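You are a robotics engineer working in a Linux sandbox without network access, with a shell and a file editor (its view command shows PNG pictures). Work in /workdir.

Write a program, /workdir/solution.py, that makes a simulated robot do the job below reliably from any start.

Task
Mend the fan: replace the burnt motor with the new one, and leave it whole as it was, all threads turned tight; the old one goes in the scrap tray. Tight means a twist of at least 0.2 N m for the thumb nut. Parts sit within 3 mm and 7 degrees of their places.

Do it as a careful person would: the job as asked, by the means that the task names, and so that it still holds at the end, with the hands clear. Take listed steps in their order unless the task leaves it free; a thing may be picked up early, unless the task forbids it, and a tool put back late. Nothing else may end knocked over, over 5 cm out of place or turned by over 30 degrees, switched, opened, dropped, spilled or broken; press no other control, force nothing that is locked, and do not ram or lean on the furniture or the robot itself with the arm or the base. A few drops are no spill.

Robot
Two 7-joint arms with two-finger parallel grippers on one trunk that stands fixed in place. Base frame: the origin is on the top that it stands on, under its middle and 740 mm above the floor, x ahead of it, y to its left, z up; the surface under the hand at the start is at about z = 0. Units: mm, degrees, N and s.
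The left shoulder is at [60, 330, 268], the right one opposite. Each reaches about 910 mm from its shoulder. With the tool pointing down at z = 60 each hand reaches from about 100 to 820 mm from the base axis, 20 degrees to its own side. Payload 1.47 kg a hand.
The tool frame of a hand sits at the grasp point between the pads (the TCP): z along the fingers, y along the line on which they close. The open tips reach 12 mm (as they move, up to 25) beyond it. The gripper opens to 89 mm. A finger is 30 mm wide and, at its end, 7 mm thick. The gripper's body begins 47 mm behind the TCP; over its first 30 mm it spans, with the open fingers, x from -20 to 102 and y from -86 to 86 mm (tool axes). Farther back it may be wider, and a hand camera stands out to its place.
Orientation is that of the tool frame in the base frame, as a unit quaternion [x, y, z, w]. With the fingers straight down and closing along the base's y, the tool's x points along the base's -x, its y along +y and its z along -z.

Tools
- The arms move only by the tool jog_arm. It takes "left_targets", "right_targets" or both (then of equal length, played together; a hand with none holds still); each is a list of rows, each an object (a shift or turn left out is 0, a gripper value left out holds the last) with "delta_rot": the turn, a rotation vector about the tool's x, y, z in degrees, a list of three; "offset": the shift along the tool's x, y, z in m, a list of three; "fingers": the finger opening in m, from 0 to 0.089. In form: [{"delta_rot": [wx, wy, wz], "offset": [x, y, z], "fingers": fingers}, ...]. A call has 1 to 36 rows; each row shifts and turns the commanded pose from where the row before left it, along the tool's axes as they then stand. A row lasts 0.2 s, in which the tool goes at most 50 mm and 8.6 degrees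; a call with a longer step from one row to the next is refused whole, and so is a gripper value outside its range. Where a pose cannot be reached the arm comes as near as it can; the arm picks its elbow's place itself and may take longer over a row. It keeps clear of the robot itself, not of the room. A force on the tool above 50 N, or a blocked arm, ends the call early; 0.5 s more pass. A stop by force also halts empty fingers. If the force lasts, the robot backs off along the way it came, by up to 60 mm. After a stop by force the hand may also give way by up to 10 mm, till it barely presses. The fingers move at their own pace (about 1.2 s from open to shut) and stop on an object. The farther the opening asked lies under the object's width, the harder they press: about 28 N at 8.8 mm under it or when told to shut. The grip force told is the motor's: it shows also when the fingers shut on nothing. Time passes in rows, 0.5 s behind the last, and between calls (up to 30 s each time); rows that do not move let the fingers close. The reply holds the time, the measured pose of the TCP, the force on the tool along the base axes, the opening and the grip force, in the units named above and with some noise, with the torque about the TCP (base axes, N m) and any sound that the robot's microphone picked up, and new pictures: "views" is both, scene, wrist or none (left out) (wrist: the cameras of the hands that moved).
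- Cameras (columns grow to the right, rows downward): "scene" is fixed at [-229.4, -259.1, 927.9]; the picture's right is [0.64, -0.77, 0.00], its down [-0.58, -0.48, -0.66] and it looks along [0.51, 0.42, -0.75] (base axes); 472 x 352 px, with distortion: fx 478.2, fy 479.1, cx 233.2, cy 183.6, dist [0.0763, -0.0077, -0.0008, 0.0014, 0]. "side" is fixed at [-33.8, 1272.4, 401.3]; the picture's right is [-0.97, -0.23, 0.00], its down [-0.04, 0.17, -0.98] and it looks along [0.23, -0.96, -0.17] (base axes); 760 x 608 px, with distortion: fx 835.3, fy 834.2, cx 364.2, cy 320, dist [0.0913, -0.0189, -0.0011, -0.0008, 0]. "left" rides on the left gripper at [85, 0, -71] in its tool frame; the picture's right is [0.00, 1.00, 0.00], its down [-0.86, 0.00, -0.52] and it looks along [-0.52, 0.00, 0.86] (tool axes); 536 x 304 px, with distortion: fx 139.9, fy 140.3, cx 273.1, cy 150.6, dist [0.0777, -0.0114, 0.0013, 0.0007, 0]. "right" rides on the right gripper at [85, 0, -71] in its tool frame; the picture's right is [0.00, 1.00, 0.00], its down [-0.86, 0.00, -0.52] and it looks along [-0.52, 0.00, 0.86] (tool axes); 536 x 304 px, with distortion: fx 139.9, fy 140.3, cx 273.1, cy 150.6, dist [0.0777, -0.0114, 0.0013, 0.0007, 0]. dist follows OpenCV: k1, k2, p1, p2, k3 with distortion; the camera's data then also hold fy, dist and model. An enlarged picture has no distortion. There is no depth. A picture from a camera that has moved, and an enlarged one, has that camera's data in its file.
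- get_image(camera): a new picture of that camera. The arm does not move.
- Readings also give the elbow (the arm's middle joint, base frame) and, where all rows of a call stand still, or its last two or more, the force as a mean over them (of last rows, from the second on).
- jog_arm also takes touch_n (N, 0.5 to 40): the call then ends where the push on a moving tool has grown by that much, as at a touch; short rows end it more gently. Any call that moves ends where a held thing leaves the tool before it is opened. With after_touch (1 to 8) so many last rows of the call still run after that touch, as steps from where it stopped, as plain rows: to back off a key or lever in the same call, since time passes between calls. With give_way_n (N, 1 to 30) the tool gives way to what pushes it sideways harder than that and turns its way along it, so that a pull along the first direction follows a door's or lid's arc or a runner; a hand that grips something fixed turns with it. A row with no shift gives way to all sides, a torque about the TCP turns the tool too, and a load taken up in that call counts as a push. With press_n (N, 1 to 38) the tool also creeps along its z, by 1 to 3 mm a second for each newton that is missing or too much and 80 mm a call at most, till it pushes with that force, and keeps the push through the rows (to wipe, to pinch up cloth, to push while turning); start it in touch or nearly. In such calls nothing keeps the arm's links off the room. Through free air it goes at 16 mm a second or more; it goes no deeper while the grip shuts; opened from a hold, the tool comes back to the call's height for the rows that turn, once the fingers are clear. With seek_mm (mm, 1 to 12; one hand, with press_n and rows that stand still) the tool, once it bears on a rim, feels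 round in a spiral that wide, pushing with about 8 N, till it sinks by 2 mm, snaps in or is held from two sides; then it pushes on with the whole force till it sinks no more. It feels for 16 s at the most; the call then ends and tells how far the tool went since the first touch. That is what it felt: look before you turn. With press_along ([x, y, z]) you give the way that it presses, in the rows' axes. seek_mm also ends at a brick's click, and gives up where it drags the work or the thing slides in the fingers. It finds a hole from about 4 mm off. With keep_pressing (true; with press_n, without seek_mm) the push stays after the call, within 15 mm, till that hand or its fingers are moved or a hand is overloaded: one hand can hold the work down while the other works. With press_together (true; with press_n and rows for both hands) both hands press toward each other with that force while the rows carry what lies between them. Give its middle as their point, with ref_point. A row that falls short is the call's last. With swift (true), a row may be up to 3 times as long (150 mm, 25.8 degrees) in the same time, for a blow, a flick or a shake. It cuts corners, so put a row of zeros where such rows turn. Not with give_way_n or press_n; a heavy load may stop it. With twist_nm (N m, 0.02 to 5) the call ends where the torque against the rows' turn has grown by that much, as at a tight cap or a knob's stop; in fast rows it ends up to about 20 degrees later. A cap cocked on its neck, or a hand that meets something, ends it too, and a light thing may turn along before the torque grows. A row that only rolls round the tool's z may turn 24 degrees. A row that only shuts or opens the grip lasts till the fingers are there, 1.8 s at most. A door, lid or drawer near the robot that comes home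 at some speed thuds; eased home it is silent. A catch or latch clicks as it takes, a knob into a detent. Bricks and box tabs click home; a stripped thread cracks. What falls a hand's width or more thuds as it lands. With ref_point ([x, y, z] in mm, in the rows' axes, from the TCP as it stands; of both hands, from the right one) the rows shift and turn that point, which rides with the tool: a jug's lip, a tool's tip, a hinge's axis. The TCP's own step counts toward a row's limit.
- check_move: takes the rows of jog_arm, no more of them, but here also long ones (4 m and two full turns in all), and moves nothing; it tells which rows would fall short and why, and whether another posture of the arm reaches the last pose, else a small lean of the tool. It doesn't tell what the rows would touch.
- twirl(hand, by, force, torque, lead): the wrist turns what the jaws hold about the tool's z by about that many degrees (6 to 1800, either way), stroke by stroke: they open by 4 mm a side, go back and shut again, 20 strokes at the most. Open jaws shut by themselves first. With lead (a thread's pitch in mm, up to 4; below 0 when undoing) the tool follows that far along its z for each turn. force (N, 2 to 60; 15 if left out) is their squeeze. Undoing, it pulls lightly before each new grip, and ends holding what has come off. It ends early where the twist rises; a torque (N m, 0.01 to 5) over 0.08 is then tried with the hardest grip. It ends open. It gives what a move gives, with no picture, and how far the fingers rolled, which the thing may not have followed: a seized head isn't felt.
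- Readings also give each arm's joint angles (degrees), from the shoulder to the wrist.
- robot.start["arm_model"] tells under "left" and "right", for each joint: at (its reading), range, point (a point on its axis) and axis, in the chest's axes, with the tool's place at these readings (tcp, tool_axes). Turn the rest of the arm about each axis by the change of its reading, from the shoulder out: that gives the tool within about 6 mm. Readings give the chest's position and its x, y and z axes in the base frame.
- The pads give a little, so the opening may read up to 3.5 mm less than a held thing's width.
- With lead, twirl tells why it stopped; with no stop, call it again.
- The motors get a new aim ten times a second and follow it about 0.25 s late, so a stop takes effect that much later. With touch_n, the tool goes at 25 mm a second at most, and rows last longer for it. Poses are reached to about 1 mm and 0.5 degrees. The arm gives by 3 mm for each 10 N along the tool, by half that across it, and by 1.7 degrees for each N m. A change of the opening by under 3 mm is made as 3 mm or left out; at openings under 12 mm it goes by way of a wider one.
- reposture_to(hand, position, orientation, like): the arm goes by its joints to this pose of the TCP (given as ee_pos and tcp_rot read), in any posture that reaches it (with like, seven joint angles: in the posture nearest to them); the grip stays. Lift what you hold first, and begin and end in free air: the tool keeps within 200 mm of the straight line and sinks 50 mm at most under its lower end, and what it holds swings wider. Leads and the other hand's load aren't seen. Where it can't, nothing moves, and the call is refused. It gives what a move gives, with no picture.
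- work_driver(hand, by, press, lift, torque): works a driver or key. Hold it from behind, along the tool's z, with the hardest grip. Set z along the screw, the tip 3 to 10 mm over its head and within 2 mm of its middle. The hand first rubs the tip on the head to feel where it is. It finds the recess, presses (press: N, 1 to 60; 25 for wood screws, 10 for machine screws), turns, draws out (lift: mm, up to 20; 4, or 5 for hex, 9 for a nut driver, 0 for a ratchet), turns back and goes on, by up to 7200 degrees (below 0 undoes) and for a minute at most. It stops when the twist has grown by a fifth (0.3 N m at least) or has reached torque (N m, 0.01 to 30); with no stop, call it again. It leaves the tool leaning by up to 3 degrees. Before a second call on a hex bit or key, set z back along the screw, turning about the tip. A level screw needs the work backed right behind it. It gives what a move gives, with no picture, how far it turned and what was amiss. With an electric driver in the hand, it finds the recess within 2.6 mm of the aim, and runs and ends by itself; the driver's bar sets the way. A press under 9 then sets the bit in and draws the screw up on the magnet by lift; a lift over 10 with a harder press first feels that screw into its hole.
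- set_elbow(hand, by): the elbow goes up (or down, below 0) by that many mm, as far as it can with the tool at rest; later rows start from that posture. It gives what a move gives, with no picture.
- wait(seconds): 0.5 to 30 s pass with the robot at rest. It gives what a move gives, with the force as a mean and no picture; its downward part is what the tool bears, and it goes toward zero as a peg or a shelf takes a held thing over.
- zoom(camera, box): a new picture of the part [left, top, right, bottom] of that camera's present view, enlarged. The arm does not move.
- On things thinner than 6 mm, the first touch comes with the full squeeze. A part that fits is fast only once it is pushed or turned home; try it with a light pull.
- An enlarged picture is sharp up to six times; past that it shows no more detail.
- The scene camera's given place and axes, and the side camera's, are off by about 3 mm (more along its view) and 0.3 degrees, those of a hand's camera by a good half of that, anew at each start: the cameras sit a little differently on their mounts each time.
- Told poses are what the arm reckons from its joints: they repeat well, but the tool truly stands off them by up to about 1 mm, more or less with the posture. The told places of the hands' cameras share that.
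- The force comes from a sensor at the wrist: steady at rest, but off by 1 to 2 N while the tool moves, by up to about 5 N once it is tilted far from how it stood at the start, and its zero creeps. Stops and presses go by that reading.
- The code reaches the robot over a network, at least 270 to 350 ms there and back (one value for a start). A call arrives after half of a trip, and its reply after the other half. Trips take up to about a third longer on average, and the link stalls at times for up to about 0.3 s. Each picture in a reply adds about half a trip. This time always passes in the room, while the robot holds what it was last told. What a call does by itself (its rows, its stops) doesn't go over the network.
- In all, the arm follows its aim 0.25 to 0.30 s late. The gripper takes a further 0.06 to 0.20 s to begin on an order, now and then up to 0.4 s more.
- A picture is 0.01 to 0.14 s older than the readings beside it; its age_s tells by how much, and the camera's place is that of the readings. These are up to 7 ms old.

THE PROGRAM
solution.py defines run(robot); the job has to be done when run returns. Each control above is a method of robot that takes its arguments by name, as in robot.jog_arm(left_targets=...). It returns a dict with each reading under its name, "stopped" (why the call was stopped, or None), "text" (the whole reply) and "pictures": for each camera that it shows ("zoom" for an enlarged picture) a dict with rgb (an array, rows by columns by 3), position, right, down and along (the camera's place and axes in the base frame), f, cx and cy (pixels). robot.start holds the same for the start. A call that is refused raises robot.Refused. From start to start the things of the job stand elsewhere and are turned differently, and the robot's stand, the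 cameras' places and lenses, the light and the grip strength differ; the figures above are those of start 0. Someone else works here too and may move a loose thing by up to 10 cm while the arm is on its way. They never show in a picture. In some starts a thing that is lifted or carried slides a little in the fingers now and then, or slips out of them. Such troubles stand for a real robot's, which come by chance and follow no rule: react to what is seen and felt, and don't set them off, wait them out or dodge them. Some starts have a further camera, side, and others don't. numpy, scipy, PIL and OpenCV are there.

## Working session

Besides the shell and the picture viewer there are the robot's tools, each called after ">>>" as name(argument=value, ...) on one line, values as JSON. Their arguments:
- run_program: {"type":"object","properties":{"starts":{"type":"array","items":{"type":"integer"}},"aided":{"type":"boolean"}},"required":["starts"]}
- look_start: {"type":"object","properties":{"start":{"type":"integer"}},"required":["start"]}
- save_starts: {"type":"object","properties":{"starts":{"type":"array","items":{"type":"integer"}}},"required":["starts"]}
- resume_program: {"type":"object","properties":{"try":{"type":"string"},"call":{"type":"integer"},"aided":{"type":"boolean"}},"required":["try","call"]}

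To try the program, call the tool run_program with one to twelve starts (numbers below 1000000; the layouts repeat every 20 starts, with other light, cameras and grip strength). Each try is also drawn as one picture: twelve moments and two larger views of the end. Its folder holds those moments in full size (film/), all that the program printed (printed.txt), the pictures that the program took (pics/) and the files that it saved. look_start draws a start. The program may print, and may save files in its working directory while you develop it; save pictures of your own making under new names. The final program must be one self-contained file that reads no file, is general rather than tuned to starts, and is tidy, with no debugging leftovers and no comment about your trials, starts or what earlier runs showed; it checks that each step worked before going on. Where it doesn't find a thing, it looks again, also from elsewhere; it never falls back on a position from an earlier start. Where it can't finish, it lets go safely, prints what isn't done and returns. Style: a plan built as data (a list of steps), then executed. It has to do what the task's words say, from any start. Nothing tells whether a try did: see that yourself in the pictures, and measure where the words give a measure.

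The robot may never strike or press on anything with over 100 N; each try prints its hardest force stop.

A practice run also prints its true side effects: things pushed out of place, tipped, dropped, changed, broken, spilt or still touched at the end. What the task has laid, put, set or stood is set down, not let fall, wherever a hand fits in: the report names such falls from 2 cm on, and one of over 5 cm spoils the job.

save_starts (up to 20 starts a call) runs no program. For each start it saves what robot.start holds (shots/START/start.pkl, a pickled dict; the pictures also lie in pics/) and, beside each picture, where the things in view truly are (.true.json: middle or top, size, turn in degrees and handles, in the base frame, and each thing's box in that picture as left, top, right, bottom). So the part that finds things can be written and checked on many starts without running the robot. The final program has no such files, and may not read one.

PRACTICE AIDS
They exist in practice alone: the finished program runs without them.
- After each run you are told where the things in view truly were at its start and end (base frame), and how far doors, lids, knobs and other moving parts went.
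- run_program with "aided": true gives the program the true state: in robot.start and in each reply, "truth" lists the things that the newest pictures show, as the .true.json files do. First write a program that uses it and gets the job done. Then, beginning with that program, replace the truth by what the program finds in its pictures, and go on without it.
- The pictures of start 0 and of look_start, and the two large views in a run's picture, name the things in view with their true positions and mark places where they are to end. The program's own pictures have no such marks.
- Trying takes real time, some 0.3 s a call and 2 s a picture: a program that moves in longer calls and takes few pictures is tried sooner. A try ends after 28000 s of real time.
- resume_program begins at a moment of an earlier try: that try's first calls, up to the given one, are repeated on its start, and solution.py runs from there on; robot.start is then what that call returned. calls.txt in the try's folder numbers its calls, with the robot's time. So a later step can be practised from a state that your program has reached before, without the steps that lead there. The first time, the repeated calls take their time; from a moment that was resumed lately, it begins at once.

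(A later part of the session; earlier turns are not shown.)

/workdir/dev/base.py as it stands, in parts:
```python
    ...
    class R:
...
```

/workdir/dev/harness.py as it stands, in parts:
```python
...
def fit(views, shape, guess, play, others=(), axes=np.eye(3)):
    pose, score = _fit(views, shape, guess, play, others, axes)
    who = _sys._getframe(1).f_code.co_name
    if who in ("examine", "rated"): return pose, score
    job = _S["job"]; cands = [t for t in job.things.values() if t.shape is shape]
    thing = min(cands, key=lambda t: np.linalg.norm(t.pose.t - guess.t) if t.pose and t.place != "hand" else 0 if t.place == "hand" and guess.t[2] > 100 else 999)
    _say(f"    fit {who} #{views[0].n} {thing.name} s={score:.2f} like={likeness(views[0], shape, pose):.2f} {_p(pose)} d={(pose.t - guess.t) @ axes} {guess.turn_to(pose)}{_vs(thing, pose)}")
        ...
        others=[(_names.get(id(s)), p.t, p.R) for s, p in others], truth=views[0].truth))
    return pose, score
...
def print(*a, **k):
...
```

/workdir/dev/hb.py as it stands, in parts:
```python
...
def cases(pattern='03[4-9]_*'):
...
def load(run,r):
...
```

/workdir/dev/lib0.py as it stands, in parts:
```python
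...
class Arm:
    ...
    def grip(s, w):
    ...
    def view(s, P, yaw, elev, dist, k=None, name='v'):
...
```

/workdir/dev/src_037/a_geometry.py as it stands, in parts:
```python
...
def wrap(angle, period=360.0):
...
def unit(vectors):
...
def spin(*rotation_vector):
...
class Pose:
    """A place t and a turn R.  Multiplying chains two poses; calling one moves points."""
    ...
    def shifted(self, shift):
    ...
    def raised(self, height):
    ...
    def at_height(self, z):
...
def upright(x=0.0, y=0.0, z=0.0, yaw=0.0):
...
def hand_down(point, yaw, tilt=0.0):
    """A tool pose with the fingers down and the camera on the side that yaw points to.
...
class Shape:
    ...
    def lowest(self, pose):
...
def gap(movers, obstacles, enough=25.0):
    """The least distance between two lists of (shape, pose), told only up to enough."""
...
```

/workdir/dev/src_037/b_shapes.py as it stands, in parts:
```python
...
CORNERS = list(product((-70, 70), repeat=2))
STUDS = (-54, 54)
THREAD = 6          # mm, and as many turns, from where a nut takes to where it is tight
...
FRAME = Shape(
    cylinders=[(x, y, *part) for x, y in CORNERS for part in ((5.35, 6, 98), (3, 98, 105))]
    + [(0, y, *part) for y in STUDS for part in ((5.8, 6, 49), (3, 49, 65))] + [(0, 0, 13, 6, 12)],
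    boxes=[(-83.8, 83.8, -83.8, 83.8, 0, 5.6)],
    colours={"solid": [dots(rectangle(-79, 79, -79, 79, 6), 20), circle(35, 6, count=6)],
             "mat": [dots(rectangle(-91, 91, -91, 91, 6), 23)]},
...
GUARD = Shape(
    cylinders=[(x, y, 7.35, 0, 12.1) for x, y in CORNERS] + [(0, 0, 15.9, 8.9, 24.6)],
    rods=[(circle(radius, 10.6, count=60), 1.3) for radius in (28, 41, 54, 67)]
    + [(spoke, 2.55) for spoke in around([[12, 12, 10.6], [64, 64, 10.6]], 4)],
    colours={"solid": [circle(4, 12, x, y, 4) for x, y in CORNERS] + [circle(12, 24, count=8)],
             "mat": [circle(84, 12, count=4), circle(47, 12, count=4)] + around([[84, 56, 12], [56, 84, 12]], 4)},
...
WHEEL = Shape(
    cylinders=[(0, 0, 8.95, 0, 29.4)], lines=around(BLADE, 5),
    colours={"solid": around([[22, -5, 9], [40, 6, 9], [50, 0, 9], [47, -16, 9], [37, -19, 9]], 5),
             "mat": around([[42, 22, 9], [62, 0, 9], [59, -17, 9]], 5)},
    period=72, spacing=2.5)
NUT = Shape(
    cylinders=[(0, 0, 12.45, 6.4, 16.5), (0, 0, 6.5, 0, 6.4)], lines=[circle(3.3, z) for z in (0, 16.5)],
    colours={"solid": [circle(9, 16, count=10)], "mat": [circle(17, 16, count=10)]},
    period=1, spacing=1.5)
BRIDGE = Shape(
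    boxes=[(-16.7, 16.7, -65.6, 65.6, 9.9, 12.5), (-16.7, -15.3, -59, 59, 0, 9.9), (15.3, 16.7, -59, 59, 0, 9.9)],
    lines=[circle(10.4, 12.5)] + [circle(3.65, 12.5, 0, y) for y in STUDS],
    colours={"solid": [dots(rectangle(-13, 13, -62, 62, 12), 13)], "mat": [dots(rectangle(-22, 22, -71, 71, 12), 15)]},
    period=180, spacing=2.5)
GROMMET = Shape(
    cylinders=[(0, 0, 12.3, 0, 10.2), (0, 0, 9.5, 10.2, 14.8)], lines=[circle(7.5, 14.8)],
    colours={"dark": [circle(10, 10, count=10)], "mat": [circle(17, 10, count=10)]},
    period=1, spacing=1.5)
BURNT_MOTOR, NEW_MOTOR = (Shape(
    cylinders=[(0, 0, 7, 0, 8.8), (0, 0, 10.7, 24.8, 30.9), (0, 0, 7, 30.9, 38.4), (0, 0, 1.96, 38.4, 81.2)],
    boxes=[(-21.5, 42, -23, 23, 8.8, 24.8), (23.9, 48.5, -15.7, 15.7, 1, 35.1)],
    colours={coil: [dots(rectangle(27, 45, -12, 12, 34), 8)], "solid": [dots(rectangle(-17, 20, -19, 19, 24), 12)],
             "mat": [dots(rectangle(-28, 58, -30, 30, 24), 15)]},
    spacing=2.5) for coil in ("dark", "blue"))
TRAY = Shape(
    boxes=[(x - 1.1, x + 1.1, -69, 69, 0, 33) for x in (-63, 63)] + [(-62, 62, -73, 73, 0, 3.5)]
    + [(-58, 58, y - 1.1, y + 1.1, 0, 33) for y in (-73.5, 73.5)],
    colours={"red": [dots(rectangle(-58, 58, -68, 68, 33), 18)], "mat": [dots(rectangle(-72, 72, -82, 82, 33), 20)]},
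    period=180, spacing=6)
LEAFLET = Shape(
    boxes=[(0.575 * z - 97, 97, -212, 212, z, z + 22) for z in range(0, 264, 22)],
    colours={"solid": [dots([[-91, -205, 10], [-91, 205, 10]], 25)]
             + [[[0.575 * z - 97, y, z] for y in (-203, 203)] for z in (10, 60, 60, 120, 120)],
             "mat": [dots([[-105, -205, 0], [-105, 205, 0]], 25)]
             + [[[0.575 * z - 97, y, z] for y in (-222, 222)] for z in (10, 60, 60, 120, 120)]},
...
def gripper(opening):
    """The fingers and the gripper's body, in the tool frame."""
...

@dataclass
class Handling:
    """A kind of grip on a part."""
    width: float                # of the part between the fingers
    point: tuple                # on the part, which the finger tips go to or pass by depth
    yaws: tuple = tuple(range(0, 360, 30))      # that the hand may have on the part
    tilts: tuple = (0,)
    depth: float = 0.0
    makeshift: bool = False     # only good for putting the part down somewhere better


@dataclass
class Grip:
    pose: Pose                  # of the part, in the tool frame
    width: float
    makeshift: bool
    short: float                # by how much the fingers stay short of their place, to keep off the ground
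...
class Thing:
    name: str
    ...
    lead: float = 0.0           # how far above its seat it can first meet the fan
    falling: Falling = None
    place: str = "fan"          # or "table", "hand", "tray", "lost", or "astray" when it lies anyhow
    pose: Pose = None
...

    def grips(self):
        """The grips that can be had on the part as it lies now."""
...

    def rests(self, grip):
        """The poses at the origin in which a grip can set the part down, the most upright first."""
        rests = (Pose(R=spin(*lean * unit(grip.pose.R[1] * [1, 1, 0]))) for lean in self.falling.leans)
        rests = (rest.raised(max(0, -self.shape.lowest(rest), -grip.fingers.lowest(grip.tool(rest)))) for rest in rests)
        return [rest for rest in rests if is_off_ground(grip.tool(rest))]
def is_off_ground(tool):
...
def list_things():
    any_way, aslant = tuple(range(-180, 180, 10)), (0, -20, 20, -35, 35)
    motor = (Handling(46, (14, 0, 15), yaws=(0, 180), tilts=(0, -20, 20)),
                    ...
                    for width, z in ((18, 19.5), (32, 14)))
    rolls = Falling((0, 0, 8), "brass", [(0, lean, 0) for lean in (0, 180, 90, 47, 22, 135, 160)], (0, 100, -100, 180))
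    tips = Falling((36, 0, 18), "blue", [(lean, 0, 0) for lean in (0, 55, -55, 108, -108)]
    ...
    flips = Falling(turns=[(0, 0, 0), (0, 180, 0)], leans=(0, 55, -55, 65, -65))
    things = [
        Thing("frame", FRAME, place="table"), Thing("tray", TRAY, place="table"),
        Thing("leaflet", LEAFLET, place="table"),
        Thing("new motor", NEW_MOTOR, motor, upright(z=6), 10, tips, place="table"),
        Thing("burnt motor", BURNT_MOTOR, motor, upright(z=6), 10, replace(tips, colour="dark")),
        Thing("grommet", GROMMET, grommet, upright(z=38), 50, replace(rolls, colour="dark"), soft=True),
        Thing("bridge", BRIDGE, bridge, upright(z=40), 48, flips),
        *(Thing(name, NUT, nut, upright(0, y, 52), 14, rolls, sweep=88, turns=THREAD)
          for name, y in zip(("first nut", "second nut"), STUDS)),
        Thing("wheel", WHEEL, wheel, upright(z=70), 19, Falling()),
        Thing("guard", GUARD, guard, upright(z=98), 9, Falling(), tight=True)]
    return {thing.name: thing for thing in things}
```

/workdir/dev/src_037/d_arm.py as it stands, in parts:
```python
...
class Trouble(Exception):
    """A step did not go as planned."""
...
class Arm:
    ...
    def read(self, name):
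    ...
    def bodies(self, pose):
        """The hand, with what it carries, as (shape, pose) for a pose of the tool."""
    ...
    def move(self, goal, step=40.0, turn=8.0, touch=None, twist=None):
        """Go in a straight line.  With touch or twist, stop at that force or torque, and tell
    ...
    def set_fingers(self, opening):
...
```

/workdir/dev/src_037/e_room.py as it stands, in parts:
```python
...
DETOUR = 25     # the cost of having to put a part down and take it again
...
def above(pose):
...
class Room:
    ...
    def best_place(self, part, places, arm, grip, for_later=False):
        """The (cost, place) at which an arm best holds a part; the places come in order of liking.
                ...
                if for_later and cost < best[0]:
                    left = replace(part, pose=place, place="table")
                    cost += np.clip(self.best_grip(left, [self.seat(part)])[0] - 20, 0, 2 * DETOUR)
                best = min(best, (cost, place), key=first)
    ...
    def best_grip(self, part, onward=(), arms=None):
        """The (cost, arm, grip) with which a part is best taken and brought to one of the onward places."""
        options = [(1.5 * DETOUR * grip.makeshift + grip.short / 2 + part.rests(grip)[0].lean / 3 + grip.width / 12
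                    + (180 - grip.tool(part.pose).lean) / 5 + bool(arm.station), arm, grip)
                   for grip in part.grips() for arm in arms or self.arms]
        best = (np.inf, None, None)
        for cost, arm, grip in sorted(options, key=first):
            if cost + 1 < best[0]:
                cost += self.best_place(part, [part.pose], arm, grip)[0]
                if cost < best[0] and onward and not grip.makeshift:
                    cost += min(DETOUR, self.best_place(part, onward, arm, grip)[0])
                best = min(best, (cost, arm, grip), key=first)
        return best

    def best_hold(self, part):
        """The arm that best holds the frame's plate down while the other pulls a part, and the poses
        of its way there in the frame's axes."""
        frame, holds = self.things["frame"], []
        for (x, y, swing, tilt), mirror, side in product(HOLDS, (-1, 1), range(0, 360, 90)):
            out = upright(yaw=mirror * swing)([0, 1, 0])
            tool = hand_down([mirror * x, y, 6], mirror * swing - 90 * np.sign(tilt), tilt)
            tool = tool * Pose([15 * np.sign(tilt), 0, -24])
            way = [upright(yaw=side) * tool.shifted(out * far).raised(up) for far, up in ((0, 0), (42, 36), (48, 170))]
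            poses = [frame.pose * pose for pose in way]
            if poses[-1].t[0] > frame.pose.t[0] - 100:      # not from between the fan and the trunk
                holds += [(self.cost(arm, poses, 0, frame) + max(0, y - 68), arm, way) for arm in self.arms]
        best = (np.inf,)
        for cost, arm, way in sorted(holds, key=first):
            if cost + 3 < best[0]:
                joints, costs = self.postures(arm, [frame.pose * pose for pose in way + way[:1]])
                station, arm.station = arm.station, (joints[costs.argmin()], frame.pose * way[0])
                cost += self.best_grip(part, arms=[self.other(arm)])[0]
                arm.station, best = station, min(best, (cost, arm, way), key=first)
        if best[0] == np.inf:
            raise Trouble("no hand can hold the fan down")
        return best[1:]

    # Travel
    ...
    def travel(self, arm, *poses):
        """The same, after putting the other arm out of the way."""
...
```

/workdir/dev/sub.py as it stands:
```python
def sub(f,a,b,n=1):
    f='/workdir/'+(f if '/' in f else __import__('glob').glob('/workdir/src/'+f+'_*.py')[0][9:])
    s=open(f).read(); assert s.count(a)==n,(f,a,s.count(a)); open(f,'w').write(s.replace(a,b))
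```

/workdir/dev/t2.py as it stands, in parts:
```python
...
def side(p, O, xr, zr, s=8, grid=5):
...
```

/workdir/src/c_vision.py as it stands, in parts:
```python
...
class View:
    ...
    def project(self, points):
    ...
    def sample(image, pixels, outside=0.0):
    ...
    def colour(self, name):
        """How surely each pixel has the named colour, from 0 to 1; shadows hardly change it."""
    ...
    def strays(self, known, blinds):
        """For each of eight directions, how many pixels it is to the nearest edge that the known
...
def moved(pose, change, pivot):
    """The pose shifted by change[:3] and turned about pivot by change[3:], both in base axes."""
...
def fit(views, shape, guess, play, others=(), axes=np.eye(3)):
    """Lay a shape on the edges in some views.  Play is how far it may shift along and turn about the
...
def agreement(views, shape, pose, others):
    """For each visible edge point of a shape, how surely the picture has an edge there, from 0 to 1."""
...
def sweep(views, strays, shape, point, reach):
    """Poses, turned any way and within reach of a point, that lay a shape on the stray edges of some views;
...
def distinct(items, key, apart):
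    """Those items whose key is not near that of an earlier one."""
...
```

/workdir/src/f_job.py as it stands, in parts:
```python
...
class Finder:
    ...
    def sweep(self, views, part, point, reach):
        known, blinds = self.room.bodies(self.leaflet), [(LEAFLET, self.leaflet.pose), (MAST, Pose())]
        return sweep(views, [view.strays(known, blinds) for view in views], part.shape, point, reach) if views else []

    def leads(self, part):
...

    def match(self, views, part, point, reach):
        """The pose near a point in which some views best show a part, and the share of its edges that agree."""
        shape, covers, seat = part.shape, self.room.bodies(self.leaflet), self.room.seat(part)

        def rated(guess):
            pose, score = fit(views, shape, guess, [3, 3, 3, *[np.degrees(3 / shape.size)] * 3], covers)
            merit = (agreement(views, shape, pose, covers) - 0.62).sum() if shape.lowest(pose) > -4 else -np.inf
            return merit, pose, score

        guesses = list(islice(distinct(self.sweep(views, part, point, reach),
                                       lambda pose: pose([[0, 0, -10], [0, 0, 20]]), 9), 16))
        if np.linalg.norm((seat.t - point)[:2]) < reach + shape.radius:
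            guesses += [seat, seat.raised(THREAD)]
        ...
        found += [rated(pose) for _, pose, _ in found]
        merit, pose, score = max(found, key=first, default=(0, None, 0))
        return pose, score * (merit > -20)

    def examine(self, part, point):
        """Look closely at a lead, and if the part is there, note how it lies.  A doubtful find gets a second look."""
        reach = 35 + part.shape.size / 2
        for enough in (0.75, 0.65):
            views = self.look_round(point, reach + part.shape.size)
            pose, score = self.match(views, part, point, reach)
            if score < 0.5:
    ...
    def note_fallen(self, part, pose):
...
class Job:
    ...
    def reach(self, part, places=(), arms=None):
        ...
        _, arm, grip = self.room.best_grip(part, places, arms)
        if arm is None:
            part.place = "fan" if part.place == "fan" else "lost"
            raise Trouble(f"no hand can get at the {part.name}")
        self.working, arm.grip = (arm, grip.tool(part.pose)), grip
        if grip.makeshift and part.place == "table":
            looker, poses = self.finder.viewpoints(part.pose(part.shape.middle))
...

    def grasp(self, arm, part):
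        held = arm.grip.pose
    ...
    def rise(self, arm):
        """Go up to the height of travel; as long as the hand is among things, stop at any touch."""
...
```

```bash
cd /workdir; cat > /tmp/ed1.py <<'EOF'
exec(open('/workdir/dev/sub.py').read())
sub('b', '''@dataclass
class Falling:
    """How a part may lie once it has fallen, and how it can be set right."""
    mark: tuple = (0, 0, 10)    # a point on it
    colour: str = None          # that shows there, and hardly anywhere else
    turns: tuple = ((0, 0, 0),)     # rotation vectors that lead from standing to the ways it may lie
    leans: tuple = (0,)         # at which it may be put down, on the way to getting it upright


''', '')
sub('b', '''    falling: Falling = None
''', '''    leans: tuple = ()           # at which it may be put down, on the way to getting it upright after a fall
    colour: str = None          # that shows on it, and hardly anywhere else
''')
sub('b', '''        rests = (Pose(R=spin(*lean * unit(grip.pose.R[1] * [1, 1, 0]))) for lean in self.falling.leans)
''', '''        leans = (0, *(side * lean for lean in self.leans for side in (1, -1)), 180)
        rests = (Pose(R=spin(*lean * unit(grip.pose.R[1] * [1, 1, 0]))) for lean in leans)
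''')
s=open('/workdir/src/b_shapes.py').read()
a=s.index('    rolls = Falling('); b=s.index('    return {thing.name')
s=s[:a]+'''    things = [
        Thing("frame", FRAME, place="table"), Thing("tray", TRAY, place="table"),
        Thing("leaflet", LEAFLET, place="table"),
        Thing("new motor", NEW_MOTOR, motor, upright(z=6), 10, (25, 100), "blue", place="table"),
        Thing("burnt motor", BURNT_MOTOR, motor, upright(z=6), 10, (25, 100), "dark"),
        Thing("grommet", GROMMET, grommet, upright(z=38), 50, (100,), "dark", soft=True),
        Thing("bridge", BRIDGE, bridge, upright(z=40), 48, (55, 65, 78)),
        *(Thing(name, NUT, nut, upright(0, y, 52), 14, (100,), "brass", sweep=88, turns=THREAD)
          for name, y in zip(("first nut", "second nut"), STUDS)),
        Thing("wheel", WHEEL, wheel, upright(z=70), 19, (30, 55, 70)),
        Thing("guard", GUARD, guard, upright(z=98), 9, (30, 55, 70), tight=True)]
'''+s[b:]
open('/workdir/src/b_shapes.py','w').write(s)
EOF
python /tmp/ed1.py; cat dev/base.py | head -40
cat > dev/hb5.py <<'EOF'
import sys
__name__='x'
exec(open('/workdir/dev/hb.py').read())
half=int(sys.argv[1]); sel=sys.argv[2:]; n=0
for run,k,r,t,d in cases():
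    if sel and not any(s in f'{run}:{k}:' for s in sel): continue
    if k>12 and not sel: continue
    if not sel and not('nut' in r['part'] or 'grom' in r['part']): continue
    n+=1
    if half<2 and n%2!=half: continue
    job,part,vs=load(run,r); f=job.finder; shape=part.shape
    pose,s=f.match(vs,part,r['point'],35+part.shape.size/2)
    if pose is None: print(run,k,r['part'],'d',round(d),'none'); continue
    mid=pose(part.shape.middle); covers=job.room.bodies(f.leaflet)
    e=np.linalg.norm(mid-t['centre']) if t else -1
    flag='' if t is None else ('BAD' if s>0.5 and (e>7.5 or abs(pose.lean-t['tilt'])>9) else 'MISS' if s<0.65 and d<35+part.shape.size/2 else '')
    inner=pose((shape.points+shape.middle)/2)
    col=[round(float(v.sample(v.colour(part.colour),v.project(inner)[None]).mean()),2) for v in vs] if part.colour else ''
    ag=[agreement([v],shape,pose,covers) for v in vs]
    print(run,k,r['part'][-3:],'d',round(d),'s',round(s,2),'err',round(e),'lean',round(pose.lean),t and t['tilt'],'low',round(shape.lowest(pose)),'gap',round(gap([(shape,pose)],covers)),col,[(len(a),round(float(a.mean()),2) if len(a) else 0) for a in ag],flag,flush=True)
EOF
export OMP_NUM_THREADS=1 OPENBLAS_NUM_THREADS=1; (python dev/hb5.py 0 > /tmp/h0.txt 2>&1 &  python dev/hb5.py 1 > /tmp/h1.txt 2>&1; wait); sort -V /tmp/h0.txt /tmp/h1.txt
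```

```text
import pickle, sys, glob, time, json, os
for f in sorted(glob.glob('/workdir/src/[a-f]_*.py')): exec(compile(open(f).read(), f, 'exec'))
np.set_printoptions(precision=2, suppress=True, linewidth=200)
_src=open('/workdir/dev/dims.py').read()
exec(_src[_src.index('def L(n)'):])
def start_of(s): return pickle.load(open(f'/workdir/shots/{s}/start.pkl','rb'))
def truth_of(s):
    out={}
    for f in glob.glob(f'/workdir/shots/{s}/pics/*.true.json'):
        d=json.load(open(f))
        for t in (d if isinstance(d,list) else d['things']): out.setdefault(t['name'],t)
    return out
def pics_of(run):
    """call number -> picture dict"""
    run='/workdir/runs/'+run
    calls=[int(l.split()[0]) for l in open(run+'/calls.txt') if l.split()[-1] in('zoom','get_image')]
    files=sorted((f for f in glob.glob(run+'/pics/*.png') if not os.path.basename(f).startswith('000')),key=lambda f:int(os.path.basename(f).split('_')[0]))
    if int(os.path.basename(run)[:3])<=24:
        for k in [int(l.split(']')[0][3:]) for l in open(run+'/log.txt') if 'REFUSED' in l]: calls=[c+(c>=k) for c in calls]
    if len(calls)!=len(files): print('pictures',len(calls),len(files))
    return dict(zip(calls,files))
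def pic(f):
    d=json.load(open(f[:-4]+'.json')); d['rgb']=cv2.imread(f)[:,:,::-1]; return d
def view_of(P,r):
    v=View(pic(P[r['n']]),fingers=[(gripper(r['opening']),Pose(*r['tool']))]); v.camera=Pose(*r['camera']); v.eye=v.camera.t; v.file=P[r['n']]; return v
def fits_of(run):
    P=pics_of(run); out=[]
    for r in pickle.load(open(f'/workdir/runs/{run}/fits.pkl','rb')):
        if r['who']=='calibrate': continue
        r['P']=P; r['run']=run; r['n']=r['views'][0]['n']; out.append(r)
    return out
def load_fit(r):
    return [view_of(r['P'],v) for v in r['views']],globals()[r['shape']],Pose(*r['guess']),Pose(*r['pose']),[(globals()[s],Pose(t,R)) for s,t,R in r['others'] if s]
def restore(job,st):
    for k,(p,seat,place,tight) in st['things'].items():
        t=job.things[k]; t.pose=p and Pose(*p); t.seat=seat and Pose(*seat); t.place=place
    job.room.low,job.room.high=st['low'],st['high']
    for a,m in zip(job.arms,st['mounts']): a.mount=m
def bare_job(n=0):
    class R:
034_start0 3 met d 6 s 0.93 err 2 lean 0 0 low 1 gap 25 [0.39, 0.27] [(193, 0.96), (192, 0.9)] 
034_start2 1 nut d 32 s 0.94 err 1 lean 1 0 low 56 gap 0 [0.99, 0.87] [(92, 0.93), (107, 0.95)] 
034_start3 4 nut d 2 s 0.9 err 1 lean 2 0 low 0 gap 25 [0.85, 0.86] [(106, 0.89), (107, 0.9)] 
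034_start5 1 nut d 0 s 0.87 err 1 lean 3 0 low 0 gap 25 [1.0, 0.15] [(108, 0.87), (107, 0.86)] 
034_start5 3 met d 202 s 0.64 err 188 lean 112 0 low 51 gap 24 [0.17, 0.0] [(213, 0.78), (110, 0.38)] BAD
034_start5 4 met d 23 s 0.82 err 1 lean 0 0 low 38 gap 0 [0.54, 0.42] [(184, 0.8), (184, 0.83)] 
034_start5 6 met d 168 s 0.58 err 190 lean 116 0 low 68 gap 25 [0.89, 0.41] [(194, 0.87), (112, 0.07)] BAD
034_start5 7 met d 76 s 0.0 err 82 lean 102 0 low -3 gap 25 [0.0, 0.0] [(115, 0.31), (212, 0.47)] 
034_start5 8 met d 103 s 0.0 err 70 lean 88 0 low -1 gap 25 [0.0, 0.0] [(0, 0), (0, 0)] 
034_start5 10 met d 1 s 0.86 err 1 lean 1 0 low 0 gap 25 [0.47, 0.51] [(192, 0.83), (194, 0.88)] 
034_start7 1 nut d 4 s 0.9 err 1 lean 3 0 low 0 gap 25 [0.73, 0.91] [(107, 0.89), (107, 0.92)] 
034_start7 12 met d 7 s 0.82 err 1 lean 0 0 low 0 gap 25 [0.42, 0.28] [(193, 0.85), (193, 0.79)] 
034_start9 1 nut d 9 s 0.8 err 135 lean 67 0 low 113 gap 25 [0.0, 0.0] [(106, 0.83), (18, 0.67)] BAD
034_start9 2 nut d 27 s 0.6 err 122 lean 80 0 low 90 gap 25 [0.0, 0.0] [(83, 0.6), (0, 0)] BAD
034_start9 3 nut d 60 s 0.95 err 2 lean 6 0 low 57 gap 0 [0.08, 0.85] [(68, 0.93), (63, 0.98)] 
034_start9 4 nut d 36 s 0.65 err 79 lean 109 0 low -1 gap 0 [0.0, 0.0] [(63, 0.25), (101, 0.91)] BAD
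034_start9 7 nut d 17 s 0.85 err 1 lean 6 0 low -1 gap 0 [0.83, 0.96] [(82, 0.78), (78, 0.93)] 
034_start9 9 nut d 8 s 0.95 err 1 lean 0 0 low 58 gap 0 [1.0, 0.98] [(107, 0.98), (106, 0.92)] 
034_start10 3 nut d 2 s 0.93 err 1 lean 3 0 low 0 gap 25 [0.83, 0.81] [(108, 0.94), (106, 0.92)] 
034_start11 1 nut d 16 s 0.49 err 81 lean 56 0 low 114 gap 25 [0.0, 0.0] [(124, 0.49), (0, 0)] MISS
034_start11 2 nut d 20 s 0.77 err 73 lean 63 0 low 25 gap 0 [0.2, 0.0] [(57, 0.77), (1, 1.0)] BAD
034_start11 3 nut d 4 s 0.87 err 1 lean 2 0 low 58 gap 0 [0.99, 1.0] [(106, 0.86), (107, 0.89)] 
034_start11 5 nut d 2 s 0.88 err 2 lean 2 0 low 59 gap 0 [0.96, 1.0] [(107, 0.89), (107, 0.88)] 
034_start17 1 met d 204 s 0.0 err 249 lean 115 0 low 87 gap 25 [0.83, 0.0] [(188, 0.66), (112, 0.0)] 
034_start17 2 met d 15 s 0.81 err 1 lean 1 0 low 37 gap 0 [0.6, 0.47] [(183, 0.73), (185, 0.9)] 
034_start17 8 met d 149 s 0.0 err 171 lean 118 0 low 105 gap 25 [0.1, 0.0] [(104, 0.35), (74, 0.73)] 
034_start17 11 met d 18 s 0.75 err 1 lean 1 0 low -1 gap 0 [0.66, 0.67] [(153, 0.73), (85, 0.79)] 
034_start17 12 met d 536 s 0.0 err 616 lean 97 0 low 54 gap 25 [0.0, 0.0] [(0, 0), (15, 0.0)] 
034_start19 3 nut d 3 s 0.97 err 1 lean 48 49 low 1 gap 25 [0.95, 1.0] [(120, 0.97), (108, 0.96)] 
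034_start19 5 nut d 2 s 0.97 err 0 lean 48 49 low 1 gap 25 [0.95, 1.0] [(122, 0.97), (108, 0.98)] 
036_start2 1 nut d 33 s 0.87 err 1 lean 178 180 low 5 gap 0 [0.96, 0.79] [(138, 0.87), (138, 0.86)] 
036_start2 2 nut d 45 s 0.85 err 1 lean 177 180 low 5 gap 0 [0.95, 0.62] [(147, 0.82), (113, 0.88)] 
036_start2 3 nut d 1 s 0.86 err 1 lean 178 180 low 6 gap 0 [0.91, 0.91] [(158, 0.89), (142, 0.83)] 
036_start2 7 nut d 3 s 0.84 err 1 lean 177 180 low 5 gap 0 [0.93, 0.9] [(159, 0.88), (143, 0.79)] 
036_start2 11 nut d 2 s 0.86 err 1 lean 90 90 low -1 gap 25 [1.0, 1.0] [(150, 0.82), (130, 0.91)] 
036_start2 12 nut d 16 s 0.88 err 1 lean 89 90 low 0 gap 25 [0.97, 0.99] [(130, 0.93), (151, 0.84)] 
036_start9 1 nut d 3 s 0.77 err 2 lean 90 90 low -2 gap 25 [1.0, 1.0] [(170, 0.89), (131, 0.61)] 
036_start9 3 nut d 1 s 0.88 err 3 lean 5 0 low 0 gap 25 [0.91, 0.92] [(107, 0.88), (106, 0.88)] 
036_start9 7 nut d 6 s 0.91 err 2 lean 2 0 low 57 gap 4 [1.0, 1.0] [(107, 0.94), (106, 0.87)] 
036_start9 9 nut d 1 s 0.9 err 3 lean 5 0 low -1 gap 25 [0.9, 0.57] [(106, 0.93), (108, 0.88)] 
036_start9 11 nut d 9 s 0.91 err 1 lean 1 0 low 57 gap 5 [0.87, 0.84] [(107, 0.91), (107, 0.92)] 
036_start10 6 nut d 24 s 0.0 err 85 lean 66 0 low 77 gap 25 [0.93, 0.0] [(109, 0.26), (136, 0.49)] MISS
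036_start10 7 nut d 24 s 0.21 err 132 lean 84 0 low 90 gap 0 [0.0, 0.0] [(11, 0.38), (0, 0)] MISS
036_start10 8 nut d 41 s 0.65 err 137 lean 116 0 low 115 gap 25 [0.0, 0.0] [(68, 0.44), (54, 0.91)] BAD
036_start10 9 nut d 29 s 0.67 err 141 lean 118 0 low 128 gap 25 [0.0, 0.0] [(68, 0.77), (23, 0.36)] BAD
036_start10 10 nut d 19 s 0.65 err 129 lean 61 0 low 120 gap 25 [0.0, 0.0] [(30, 0.24), (38, 0.97)] BAD
036_start11 1 nut d 29 s 0.0 err 59 lean 63 0 low 97 gap 17 [0.08, 0.0] [(108, 0.44), (135, 0.49)] MISS
036_start11 2 nut d 15 s 0.57 err 83 lean 118 0 low 114 gap 17 [0.07, 0.0] [(157, 0.57), (0, 0)] BAD
036_start11 3 nut d 4 s 0.88 err 0 lean 3 0 low 57 gap 0 [0.93, 1.0] [(107, 0.86), (108, 0.91)] 
036_start11 5 nut d 3 s 0.93 err 2 lean 1 0 low 58 gap 0 [0.98, 1.0] [(107, 0.95), (107, 0.91)] 
036_start11 12 nut d 2 s 0.95 err 2 lean 2 0 low 6 gap 0 [0.99, 0.97] [(107, 0.95), (107, 0.94)] 
036_start35 1 nut d 4 s 0.76 err 1 lean 10 0 low 0 gap 25 [0.87, 0.91] [(107, 0.69), (106, 0.83)] BAD
036_start35 3 nut d 2 s 0.84 err 2 lean 3 0 low 2 gap 25 [0.41, 0.92] [(107, 0.77), (108, 0.9)] 
037_start2 1 nut d 28 s 0.85 err 84 lean 120 0 low 129 gap 25 [0.0, 0.0] [(68, 0.85), (0, 0)] BAD
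037_start2 2 nut d 30 s 0.96 err 0 lean 1 0 low 57 gap 0 [0.86, 0.99] [(107, 0.96), (95, 0.96)] 
037_start2 4 met d 6 s 0.84 err 1 lean 2 2 low 12 gap 1 [0.4, 0.37] [(194, 0.85), (192, 0.82)] 
037_start2 6 met d 3 s 0.86 err 2 lean 89 90 low -1 gap 25 [1.0, 1.0] [(180, 0.81), (119, 0.94)] 
037_start2 8 met d 153 s 0.74 err 129 lean 94 0 low -2 gap 0 [0.19, 0.07] [(209, 0.75), (184, 0.72)] BAD
037_start2 9 met d 129 s 0.0 err 104 lean 112 0 low 1 gap 25 [0.17, 0.3] [(184, 0.53), (170, 0.54)] 
037_start2 10 met d 159 s 0.81 err 132 lean 93 0 low -1 gap 0 [0.12, 0.18] [(187, 0.8), (193, 0.81)] BAD
037_start2 11 met d 1 s 0.93 err 1 lean 1 0 low -1 gap 25 [0.24, 0.47] [(193, 0.91), (194, 0.96)] 
037_start9 1 nut d 2 s 0.9 err 2 lean 1 0 low 57 gap 0 [0.96, 1.0] [(107, 0.85), (107, 0.94)] 
037_start12 9 met d 157 s 0.77 err 223 lean 97 0 low 103 gap 25 [1.0, 0.0] [(189, 0.77), (0, 0)] BAD
037_start12 10 met d 186 s 0.0 err 253 lean 41 0 low 93 gap 25 [0.0, 0.41] [(0, 0), (193, 0.52)] 
037_start12 11 met d 181 s 0.0 err 199 lean 140 0 low 119 gap 25 [0.0, 0.0] [(0, 0), (69, 0.25)] 
037_start12 12 met d 52 s 0.84 err 1 lean 1 0 low 0 gap 11 [0.59, 0.55] [(192, 0.82), (193, 0.86)] 
037_start47 1 nut d 2 s 0.75 err 2 lean 92 90 low -1 gap 18 [0.93, 1.0] [(152, 0.62), (165, 0.87)] 
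037_start47 3 nut d 8 s 0.91 err 1 lean 179 180 low 1 gap 25 [0.95, 0.93] [(160, 0.91), (161, 0.91)] 
037_start47 5 nut d 4 s 0.91 err 2 lean 90 90 low -2 gap 25 [0.94, 0.75] [(152, 0.88), (127, 0.96)] 
037_start47 7 nut d 1 s 0.89 err 2 lean 5 0 low -1 gap 25 [0.91, 0.96] [(106, 0.8), (107, 0.99)] 
```

```bash
cd /workdir; grep -n "Falling\|falling\|\.colour\b" src/*.py | head -20; cat > /tmp/ed2.py <<'EOF'
exec(open('/workdir/dev/sub.py').read())
sub('f', '''    def match(self, views, part, point, reach):
        """The pose near a point in which some views best show a part, and the share of its edges that agree."""
        shape, covers, seat = part.shape, self.room.bodies(self.leaflet), self.room.seat(part)

        def rated(guess):
            pose, score = fit(views, shape, guess, [3, 3, 3, *[np.degrees(3 / shape.size)] * 3], covers)
            merit = (agreement(views, shape, pose, covers) - 0.62).sum() if shape.lowest(pose) > -4 else -np.inf
            return merit, pose, score

        guesses = list(islice(distinct(self.sweep(views, part, point, reach),
                                       lambda pose: pose([[0, 0, -10], [0, 0, 20]]), 9), 16))
''', '''    def may_lie(self, views, part, pose):
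        """Whether a part would rest on something in this pose, and the views show its colour there."""
        shape = part.shape
        borne = shape.lowest(pose) < 8 or gap([(shape, pose)], self.room.bodies()) < 8
        if not borne or not part.colour:
            return borne
        body = pose(shape.colours.get(part.colour, (shape.points + shape.middle) / 2) * 0.8 + shape.middle * 0.2)
        return np.mean([view.sample(view.colour(part.colour), view.project(body)[None]) for view in views]) > 0.2

    def match(self, views, part, point, reach):
        """The pose near a point in which some views best show a part, and the share of its edges that agree."""
        shape, covers, seat = part.shape, self.room.bodies(self.leaflet), self.room.seat(part)

        def rated(guess):
            pose, score = fit(views, shape, guess, [3, 3, 3, *[np.degrees(3 / shape.size)] * 3], covers)
            if shape.lowest(pose) < -4 or not self.may_lie(views, part, pose):
                return -np.inf, pose, 0.0
            return (agreement(views, shape, pose, covers) - 0.62).sum(), pose, score

        guesses = list(islice(distinct(self.sweep(views, part, point, reach),
                                       lambda pose: pose([[0, 0, -10], [0, 0, 20]]), 9), 16))
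''')
sub('f', '''        return sweep(views, [view.strays(known, blinds) for view in views], part.shape, point, reach) if views else []
''', '''        poses = sweep(views, [view.strays(known, blinds) for view in views], part.shape, point, reach) if views else []
        return (pose for pose in poses if self.may_lie(views, part, pose))
''')
EOF
python /tmp/ed2.py; sed -i 's/    mid=pose(part.shape.middle)$/    if pose is None: print(run,k,r["part"],"d",round(d),"none", "MISS" if d<35 else ""); continue\n    mid=pose(part.shape.middle)/' dev/hb2.py
export OMP_NUM_THREADS=1 OPENBLAS_NUM_THREADS=1; (python dev/hb2.py 0 > /tmp/h0.txt 2>&1 &  python dev/hb2.py 1 > /tmp/h1.txt 2>&1; wait); cat /tmp/h0.txt /tmp/h1.txt | wc -l; sort -V /tmp/h0.txt /tmp/h1.txt | grep "BAD\|MISS\|Error\|motor"
```

```text
src/c_vision.py:241:        found = view.sample(view.colour("mat" if name == "solid" else name), view.project(pose(points))[None]).mean()
src/c_vision.py:284:            found = np.max([v.sample(v.colour(colour), v.project(points), -1.0) for v in self.views], 0)
src/c_vision.py:320:            layers = [view.sample(view.colour(name), view.project(points)) for view in self.views]
src/f_job.py:104:                if view.sample(view.colour("mat"), view.project(body)[None]).mean() > 0.8:
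src/f_job.py:184:            patches = (point for score, point in (chart.patches(part.colour) if part.colour else ()) if score > 0.1
116
034_start0 1 new motor d 4 s 0.89 err 1 lean 4 0 cpu 12 
034_start7 7 burnt motor d 159 s 0.0 err 213 lean 76 0 cpu 7 
034_start7 8 burnt motor d 0 s 0.89 err 1 lean 0 0 cpu 11 
034_start7 10 new motor d 2 s 0.83 err 1 lean 1 0 cpu 11 
034_start9 2 second nut d 27 none MISS
034_start11 1 first nut d 16 none MISS
034_start11 2 first nut d 20 none MISS
034_start17 4 burnt motor d 7 s 0.83 err 2 lean 9 10 cpu 11 
034_start17 6 burnt motor d 8 s 0.82 err 3 lean 8 8 cpu 10 
036_start1 1 new motor d 18 s 0.86 err 2 lean 54 55 cpu 10 
036_start1 2 new motor d 112 s 0.0 err 50 lean 87 55 cpu 10 
036_start1 3 new motor d 15 s 0.73 err 1 lean 56 55 cpu 10 
036_start1 6 new motor d 554 none 
036_start10 1 burnt motor d 186 s 0.0 err 121 lean 112 0 cpu 7 
036_start10 2 burnt motor d 29 s 0.92 err 1 lean 0 0 cpu 11 
036_start10 4 burnt motor d 2 s 0.95 err 1 lean 0 0 cpu 11 
036_start10 6 first nut d 24 none MISS
036_start10 7 first nut d 24 none MISS
036_start10 9 first nut d 29 none MISS
036_start10 10 first nut d 19 none MISS
036_start11 1 first nut d 29 none MISS
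036_start11 2 first nut d 15 none MISS
036_start11 10 new motor d 3 s 0.91 err 2 lean 1 0 cpu 11 
036_start13 1 new motor d 27 s 0.81 err 3 lean 110 111 cpu 11 
036_start13 2 new motor d 72 s 0.85 err 3 lean 113 111 cpu 11 
036_start13 6 new motor d 26 s 0.85 err 1 lean 111 111 cpu 11 
036_start13 11 new motor d 655 none 
036_start18 3 new motor d 1 s 0.81 err 1 lean 1 0 cpu 10 
036_start35 1 second nut d 4 s 0.76 err 1 lean 10 0 cpu 8 BAD
037_start1 1 new motor d 33 s 0.91 err 2 lean 2 0 cpu 10 
037_start1 3 new motor d 28 s 0.87 err 1 lean 3 0 cpu 11 
037_start2 1 first nut d 28 none MISS
037_start4 1 new motor d 31 s 0.91 err 1 lean 1 0 cpu 11 
037_start9 3 bridge d 1 s 0.68 err 9 lean 170 180 cpu 12 BAD
037_start12 1 burnt motor d 205 s 0.0 err 266 lean 109 0 cpu 9 
037_start12 2 burnt motor d 187 none 
037_start12 3 burnt motor d 89 s 0.0 err 32 lean 146 0 cpu 11 
037_start12 4 burnt motor d 5 s 0.9 err 1 lean 0 0 cpu 11 
037_start12 6 burnt motor d 28 s 0.87 err 1 lean 0 0 cpu 9 
037_start12 7 burnt motor d 32 s 0.9 err 1 lean 2 0 cpu 10 
037_start13 1 new motor d 22 s 0.88 err 0 lean 1 0 cpu 11 
037_start57 1 new motor d 66 s 0.9 err 1 lean 1 0 cpu 10 
037_start57 3 new motor d 38 s 0.89 err 1 lean 137 136 cpu 10 
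037_start57 5 new motor d 44 s 0.89 err 1 lean 137 136 cpu 11 
```

```bash
cd /workdir; cat > /tmp/ed3.py <<'EOF'
exec(open('/workdir/dev/sub.py').read())
sub('b', '''    yaws: tuple = tuple(range(0, 360, 30))      # that the hand may have on the part
    tilts: tuple = (0,)
    depth: float = 0.0
    makeshift: bool = False     # only good for putting the part down somewhere better
''', '''    yaws: tuple = tuple(range(0, 360, 30))      # that the hand may have on the part
    tilts: tuple = (0,)
    doubt: float = 3.0          # the more, the less it is to be trusted
    depth: float = 0.0
    makeshift: bool = False     # only good for putting the part down somewhere better


def makeshift(width, point, yaws=Handling.yaws, doubt=3.0, depth=8.0):
    """A kind of grip in which the hand may come from any side."""
    return Handling(width, point, yaws, tuple(range(-174, 180, 10)), doubt, depth, True)
''')
s=open('/workdir/src/b_shapes.py').read()
a=s.index('    def grips(self):'); b=s.index('    def rests(self')
s=s[:a]+'''    def grips(self, handling):
        """The grips of one kind that can be had on the part as it lies now."""
        ground, fingers = max(0, self.shape.lowest(self.pose)), gripper(round(handling.width))
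        for yaw, tilt in product(handling.yaws, handling.tilts):
            tool = self.pose * hand_down(handling.point, yaw, tilt) * Pose([0, 0, handling.depth - fingers.high[2]])
            if tool.lean > 133 and not (handling.makeshift and self.place == "fan"):
                short = max(0, ground + 1.8 - fingers.lowest(tool))
                tool = tool.raised(short)
                grip = Grip(tool.inverse * self.pose, handling.width, handling.makeshift or self.place == "astray", short)
                if (short < handling.depth + 1 and is_off_ground(tool) and self.rests(grip)
                        and gap([(gripper(round(grip.opening)), tool)], [(self.shape, self.pose)], 1) > 0.5):
                    yield grip

'''+s[b:]
a=s.index('    any_way, aslant ='); b=s.index('    things = [')
s=s[:a]+'''    motor = (Handling(46, (14, 0, 15), (0, 180), (0, -20, 20), 4), Handling(71, (13.5, 0, 16), (-90, 90), (-20, 20), 6),
             *(makeshift(46, (x, 0, 17), (0, 180), 4 + abs(x - 10) / 5) for x in (10, 28, -8)),
             makeshift(71, (13.5, 0, 17), (-90, 90), 6), makeshift(31.5, (45, 0, 18), (0, 180), 15, 4),
             makeshift(4, (0, 0, 57), doubt=25))
    grommet = Handling(24.8, (0, 0, 2)), makeshift(24.8, (0, 0, 5), tuple(range(0, 360, 15)))
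    nut = Handling(24.8, (0, 0, 3), tuple(range(0, 360, 60))), replace(grommet[1], point=(0, 0, 11.5))
    bridge = (Handling(34, (0, 0, 5), (-90, 90)),
              *(makeshift(34, (0, y, z), (-90, 90), 3 + abs(y) / 15) for y in (0, -46, 46) for z in (0, 8)))
    wheel = (Handling(18, (0, 0, 19.5)), *(makeshift(18, (0, 0, z), depth=5) for z in (24, 29)),
             *(makeshift(40, upright(yaw=yaw)([49, -8, 8]), (yaw, yaw + 180), 20) for yaw in range(0, 360, 72)))
    guard = (Handling(32, (0, 0, 14)), *(makeshift(32, (0, 0, z), depth=5) for z in (19, 24)),
             *(makeshift(14.7, (x, y, 6), (45 * np.sign(x * y), -135 * np.sign(x * y)), 20) for x, y in CORNERS))
'''+s[b:]
open('/workdir/src/b_shapes.py','w').write(s)

sub('e', '''                    left = replace(part, pose=place, place="table")
''', '''                    proper = [handling for handling in part.handlings if not handling.makeshift]
                    left = replace(part, pose=place, place="table", handlings=proper)
''')
s=open('/workdir/src/e_room.py').read()
a=s.index('        options = [(1.5 * DETOUR'); b=s.index('    def best_hold')
s=s[:a]+'''        best = (np.inf, None, None)
        for handling in part.handlings:
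            grips = part.grips(handling) if handling.doubt + 1.5 * DETOUR * handling.makeshift < best[0] else ()
            options = [(handling.doubt + 1.5 * DETOUR * grip.makeshift + grip.short / 2 + part.rests(grip)[0].lean / 3
                        + (180 - grip.tool(part.pose).lean) / 5 + bool(arm.station), arm, grip)
                       for grip in grips for arm in arms or self.arms]
            for cost, arm, grip in sorted(options, key=first):
                if cost + 1 < best[0]:
                    cost += self.best_place(part, [part.pose], arm, grip)[0]
                    if cost < best[0] and onward and not grip.makeshift:
                        cost += min(DETOUR, self.best_place(part, onward, arm, grip)[0])
                    best = min(best, (cost, arm, grip), key=first)
        return best

    def best_nudge(self, part):
        """The (cost, arm, poses) with which shut fingers best push a part towards free room; the last pose is above."""
        points, middle, best = part.pose(part.shape.points), part.pose(part.shape.middle), (np.inf, None, None)
        top = points[:, 2].max()
        for heading, tip in product(range(0, 360, 30), (min(top - 7, middle[2] + 8), top - 7)):
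            way, met = upright(yaw=heading)([1, 0, 0]), points[points[:, 2] > tip + 2]
            spot = met[np.linalg.norm(met - middle, axis=1).argmin()] if tip > middle[2] + 8 else middle
            start = [*(spot - way * (((spot - met) @ way).max() + 24))[:2], tip + gripper(0).high[2]]
            crowding = sum(25 - gap([(part.shape, part.pose.shifted(way * far).raised(8))], self.bodies(part))
                           for far in (20, 40, 60)) / 2
            for arm, yaw in product(self.arms, range(heading, heading + 360, 90)):
                poses = [hand_down(start + way * far, yaw) for far in (70, 35, 0)]
                poses.append(above(poses[-1]))
                if crowding < best[0]:
                    best = min(best, (crowding + self.cost(arm, poses, 0, part), arm, poses), key=first)
        return best

'''+s[b:]
open('/workdir/src/e_room.py','w').write(s)

sub('f', '''        merit, pose, score = max(found, key=first, default=(0, None, 0))
        return pose, score * (merit > -20)
''', '''        merit, pose, score = max(found, key=first, default=(0, None, 0))
        if score and abs(wrap(pose.lean, 180)) < 15:        # it may well lie flat on the mat
            righting = unit(np.cross(pose.R[:, 2], [0, 0, 1])) * wrap(pose.lean, 180)
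            flat = moved(pose, np.r_[0, 0, 0, righting], pose(shape.middle))
            flat, flat_score = fit(views, shape, flat.raised(-shape.lowest(flat)), [8, 8, 0, 0, 0, 4], covers)
            if flat_score > score - 0.05 and gap([(shape, flat)], covers) > 0:
                pose, score = flat, flat_score
        return pose, score * (merit > -20)
''')
sub('f', '''        if arm is None:
            part.place = "fan" if part.place == "fan" else "lost"
            raise Trouble(f"no hand can get at the {part.name}")
''', '''        if arm is None:
            if part.place != "fan":
                self.nudge(part)
            raise Trouble(f"no hand can get at the {part.name}")
''')
sub('f', '''    def grasp(self, arm, part):''', '''    def nudge(self, part):
        """Push a part gently aside with shut fingers, so that it comes to lie another way."""
        _, arm, poses = self.room.best_nudge(part)
        try:
            if arm:
                self.working = arm, poses[0]
                self.room.travel(arm, *poses)
                arm.set_fingers(0)
                arm.move(poses[2].at_height(max(140, poses[2].t[2])), step=20)
                if not arm.move(poses[2], step=5, touch=5):
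                    arm.move(poses[0], step=4, touch=8)
                    arm.move(arm.aim.shifted(8 * unit(poses[2].t - poses[0].t)), step=4)
                self.rise(arm)
        finally:
            part.place = "lost"

    def grasp(self, arm, part):''')
EOF
python /tmp/ed3.py; sed -i 's/if who in ("examine", "rated"): return/if who in ("examine", "rated", "match"): return/' dev/harness.py
cat > dev/g1.py <<'EOF'
import sys
__name__='x'
exec(open('/workdir/dev/hb.py').read())
for run,k,r,t,d in cases():
    if not any(s in f'{run}:{k}:' for s in sys.argv[1:]): continue
    job,part,vs=load(run,r); f=job.finder; part.place='lost'
    pose,s=f.match(vs,part,r['point'],35+part.shape.size/2)
    if not s: print(run,k,'none'); continue
    f.note_fallen(part,pose); t0=time.process_time()
    c,arm,g=job.room.best_grip(part)
    print(run,k,part.name,part.place,'s',round(s,2),'err',round(np.linalg.norm(pose(part.shape.middle)-t['centre'])),'lean',round(pose.lean),t['tilt'],'| cost',round(c,1),arm and (arm.side,g.width,round(g.short,1),'tilt',round(180-g.tool(part.pose).lean),'rests',[round(x.lean) for x in part.rests(g)]),'cpu',round(time.process_time()-t0,1),end=' ')
    t0=time.process_time(); c,arm,p=job.room.best_nudge(part); print('| nudge',round(c,1),arm and (p[2].t.round(),p[0].t.round()),round(time.process_time()-t0,1),flush=True)
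EOF
export OMP_NUM_THREADS=1 OPENBLAS_NUM_THREADS=1; (python dev/g1.py 037_start57:3: 037_start57:1: 037_start9:3: 036_start35:1: 036_start1:1: 036_start13:1: 034_start17:4: 034_start17:6: > /tmp/h0.txt 2>&1 &  python dev/g1.py 037_start12:13: 037_start12:14: 037_start12:15: 037_start12:16: 036_start2:1: 036_start2:11: 034_start19:3: 037_start2:6: 037_start47:3: > /tmp/h1.txt 2>&1; wait); cat /tmp/h0.txt /tmp/h1.txt; for r in runs/037_*; do echo -n "$(grep ' repo ' $r/log.txt | awk '{for(i=1;i<=NF;i++) if($i ~ /^g=/){g=substr($i,3)}; if(g+0>10) print}' | sed 's/.*p=\[\([^]]*\)\].*/\1/' | awk '{n++; if($3>300)h++} END{print h+0"/"n}') "; done
```

```text
034_start17 4 burnt motor astray s 0.83 err 2 lean 9 10 | cost 48.9 ('right', 46, 0, 'tilt', 23, 'rests', [0, 25, 25]) cpu 0.6 | nudge 0.1 (array([135., 168.,  73.]), array([ 65., 168.,  73.])) 0.8
034_start17 6 burnt motor table s 0.82 err 3 lean 8 8 | cost 6.2 ('right', 46, 0, 'tilt', 0, 'rests', [0, 25, 25]) cpu 0.1 | nudge 0.5 (array([114., 158.,  98.]), array([ 44., 158.,  98.])) 0.9
036_start1 1 new motor astray s 0.86 err 2 lean 54 55 | cost 52.0 ('right', 71, 0, 'tilt', 18, 'rests', [0, 25, 25]) cpu 0.4 | nudge 21.1 (array([330., 337.,  78.]), array([269., 302.,  78.])) 2.3
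036_start13 1 new motor astray s 0.81 err 3 lean 110 111 | cost 59.2 ('left', 71, 0, 'tilt', 24, 'rests', [25, 100]) cpu 0.1 | nudge 1.6 (array([304., 311.,  47.]), array([244., 346.,  47.])) 2.2
036_start35 1 second nut table s 0.76 err 1 lean 0 0 | cost 5.5 ('right', 24.8, 0, 'tilt', 0, 'rests', [0]) cpu 0.1 | nudge 0.4 (array([236., 208.,  34.]), array([166., 208.,  34.])) 1.2
037_start57 1 new motor astray s 0.9 err 1 lean 1 0 | cost 51.7 ('left', 46, 0, 'tilt', 5, 'rests', [0, 25, 25]) cpu 1.1 | nudge 27.9 (array([158.,  24., 104.]), array([218., -11., 104.])) 0.6
037_start57 3 new motor astray s 0.89 err 1 lean 137 136 | cost 82.5 ('left', 46, 0, 'tilt', 1, 'rests', [100, 180]) cpu 0.5 | nudge 28.9 (array([188.,  40.,  90.]), array([258.,  40.,  90.])) 0.4
037_start9 3 bridge astray s 0.7 err 3 lean 180 180 | cost 76.0 ('right', 34, np.float64(4.6), 'tilt', 34, 'rests', [65, 78, 180]) cpu 0.3 | nudge 39.4 (array([ 367., -170.,   30.]), array([ 402., -109.,   30.])) 0.5
034_start19 3 first nut astray s 0.97 err 1 lean 48 49 | cost inf None cpu 0.6 | nudge inf None 0.4
036_start2 1 first nut astray s 0.87 err 1 lean 178 180 | cost 98.2 ('right', 24.8, np.float64(8.5), 'tilt', 14, 'rests', [100, 180]) cpu 0.3 | nudge inf None 0.6
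036_start2 11 first nut astray s 0.86 err 1 lean 90 90 | cost 56.8 ('right', 24.8, np.float64(4.1), 'tilt', 24, 'rests', [0, 100]) cpu 0.2 | nudge 1.9 (array([ 285., -522.,   41.]), array([ 345., -487.,   41.])) 2.0
037_start12 13 grommet table s 0.8 err 1 lean 0 0 | cost 8.6 ('left', 24.8, 0, 'tilt', 0, 'rests', [0]) cpu 0.1 | nudge 8.2 (array([334., -85.,  32.]), array([334., -15.,  32.])) 0.4
Traceback (most recent call last):
  File "/workdir/dev/g1.py", line 11, in <module>
    print(run,k,part.name,part.place,'s',round(s,2),'err',round(np.linalg.norm(pose(part.shape.middle)-t['centre'])),'lean',round(pose.lean),t['tilt'],'| cost',round(c,1),arm and (arm.side,g.width,round(g.short,1),'tilt',round(180-g.tool(part.pose).lean),'rests',[round(x.lean) for x in part.rests(g)]),'cpu',round(time.process_time()-t0,1),end=' ')
                                                                                                       ~^^^^^^^^^^
TypeError: 'NoneType' object is not subscriptable
12/31 1/29 1/22 15/36 52/86 4/27 1/20 8/37 7/23 9/46 3/21 1/27 
```

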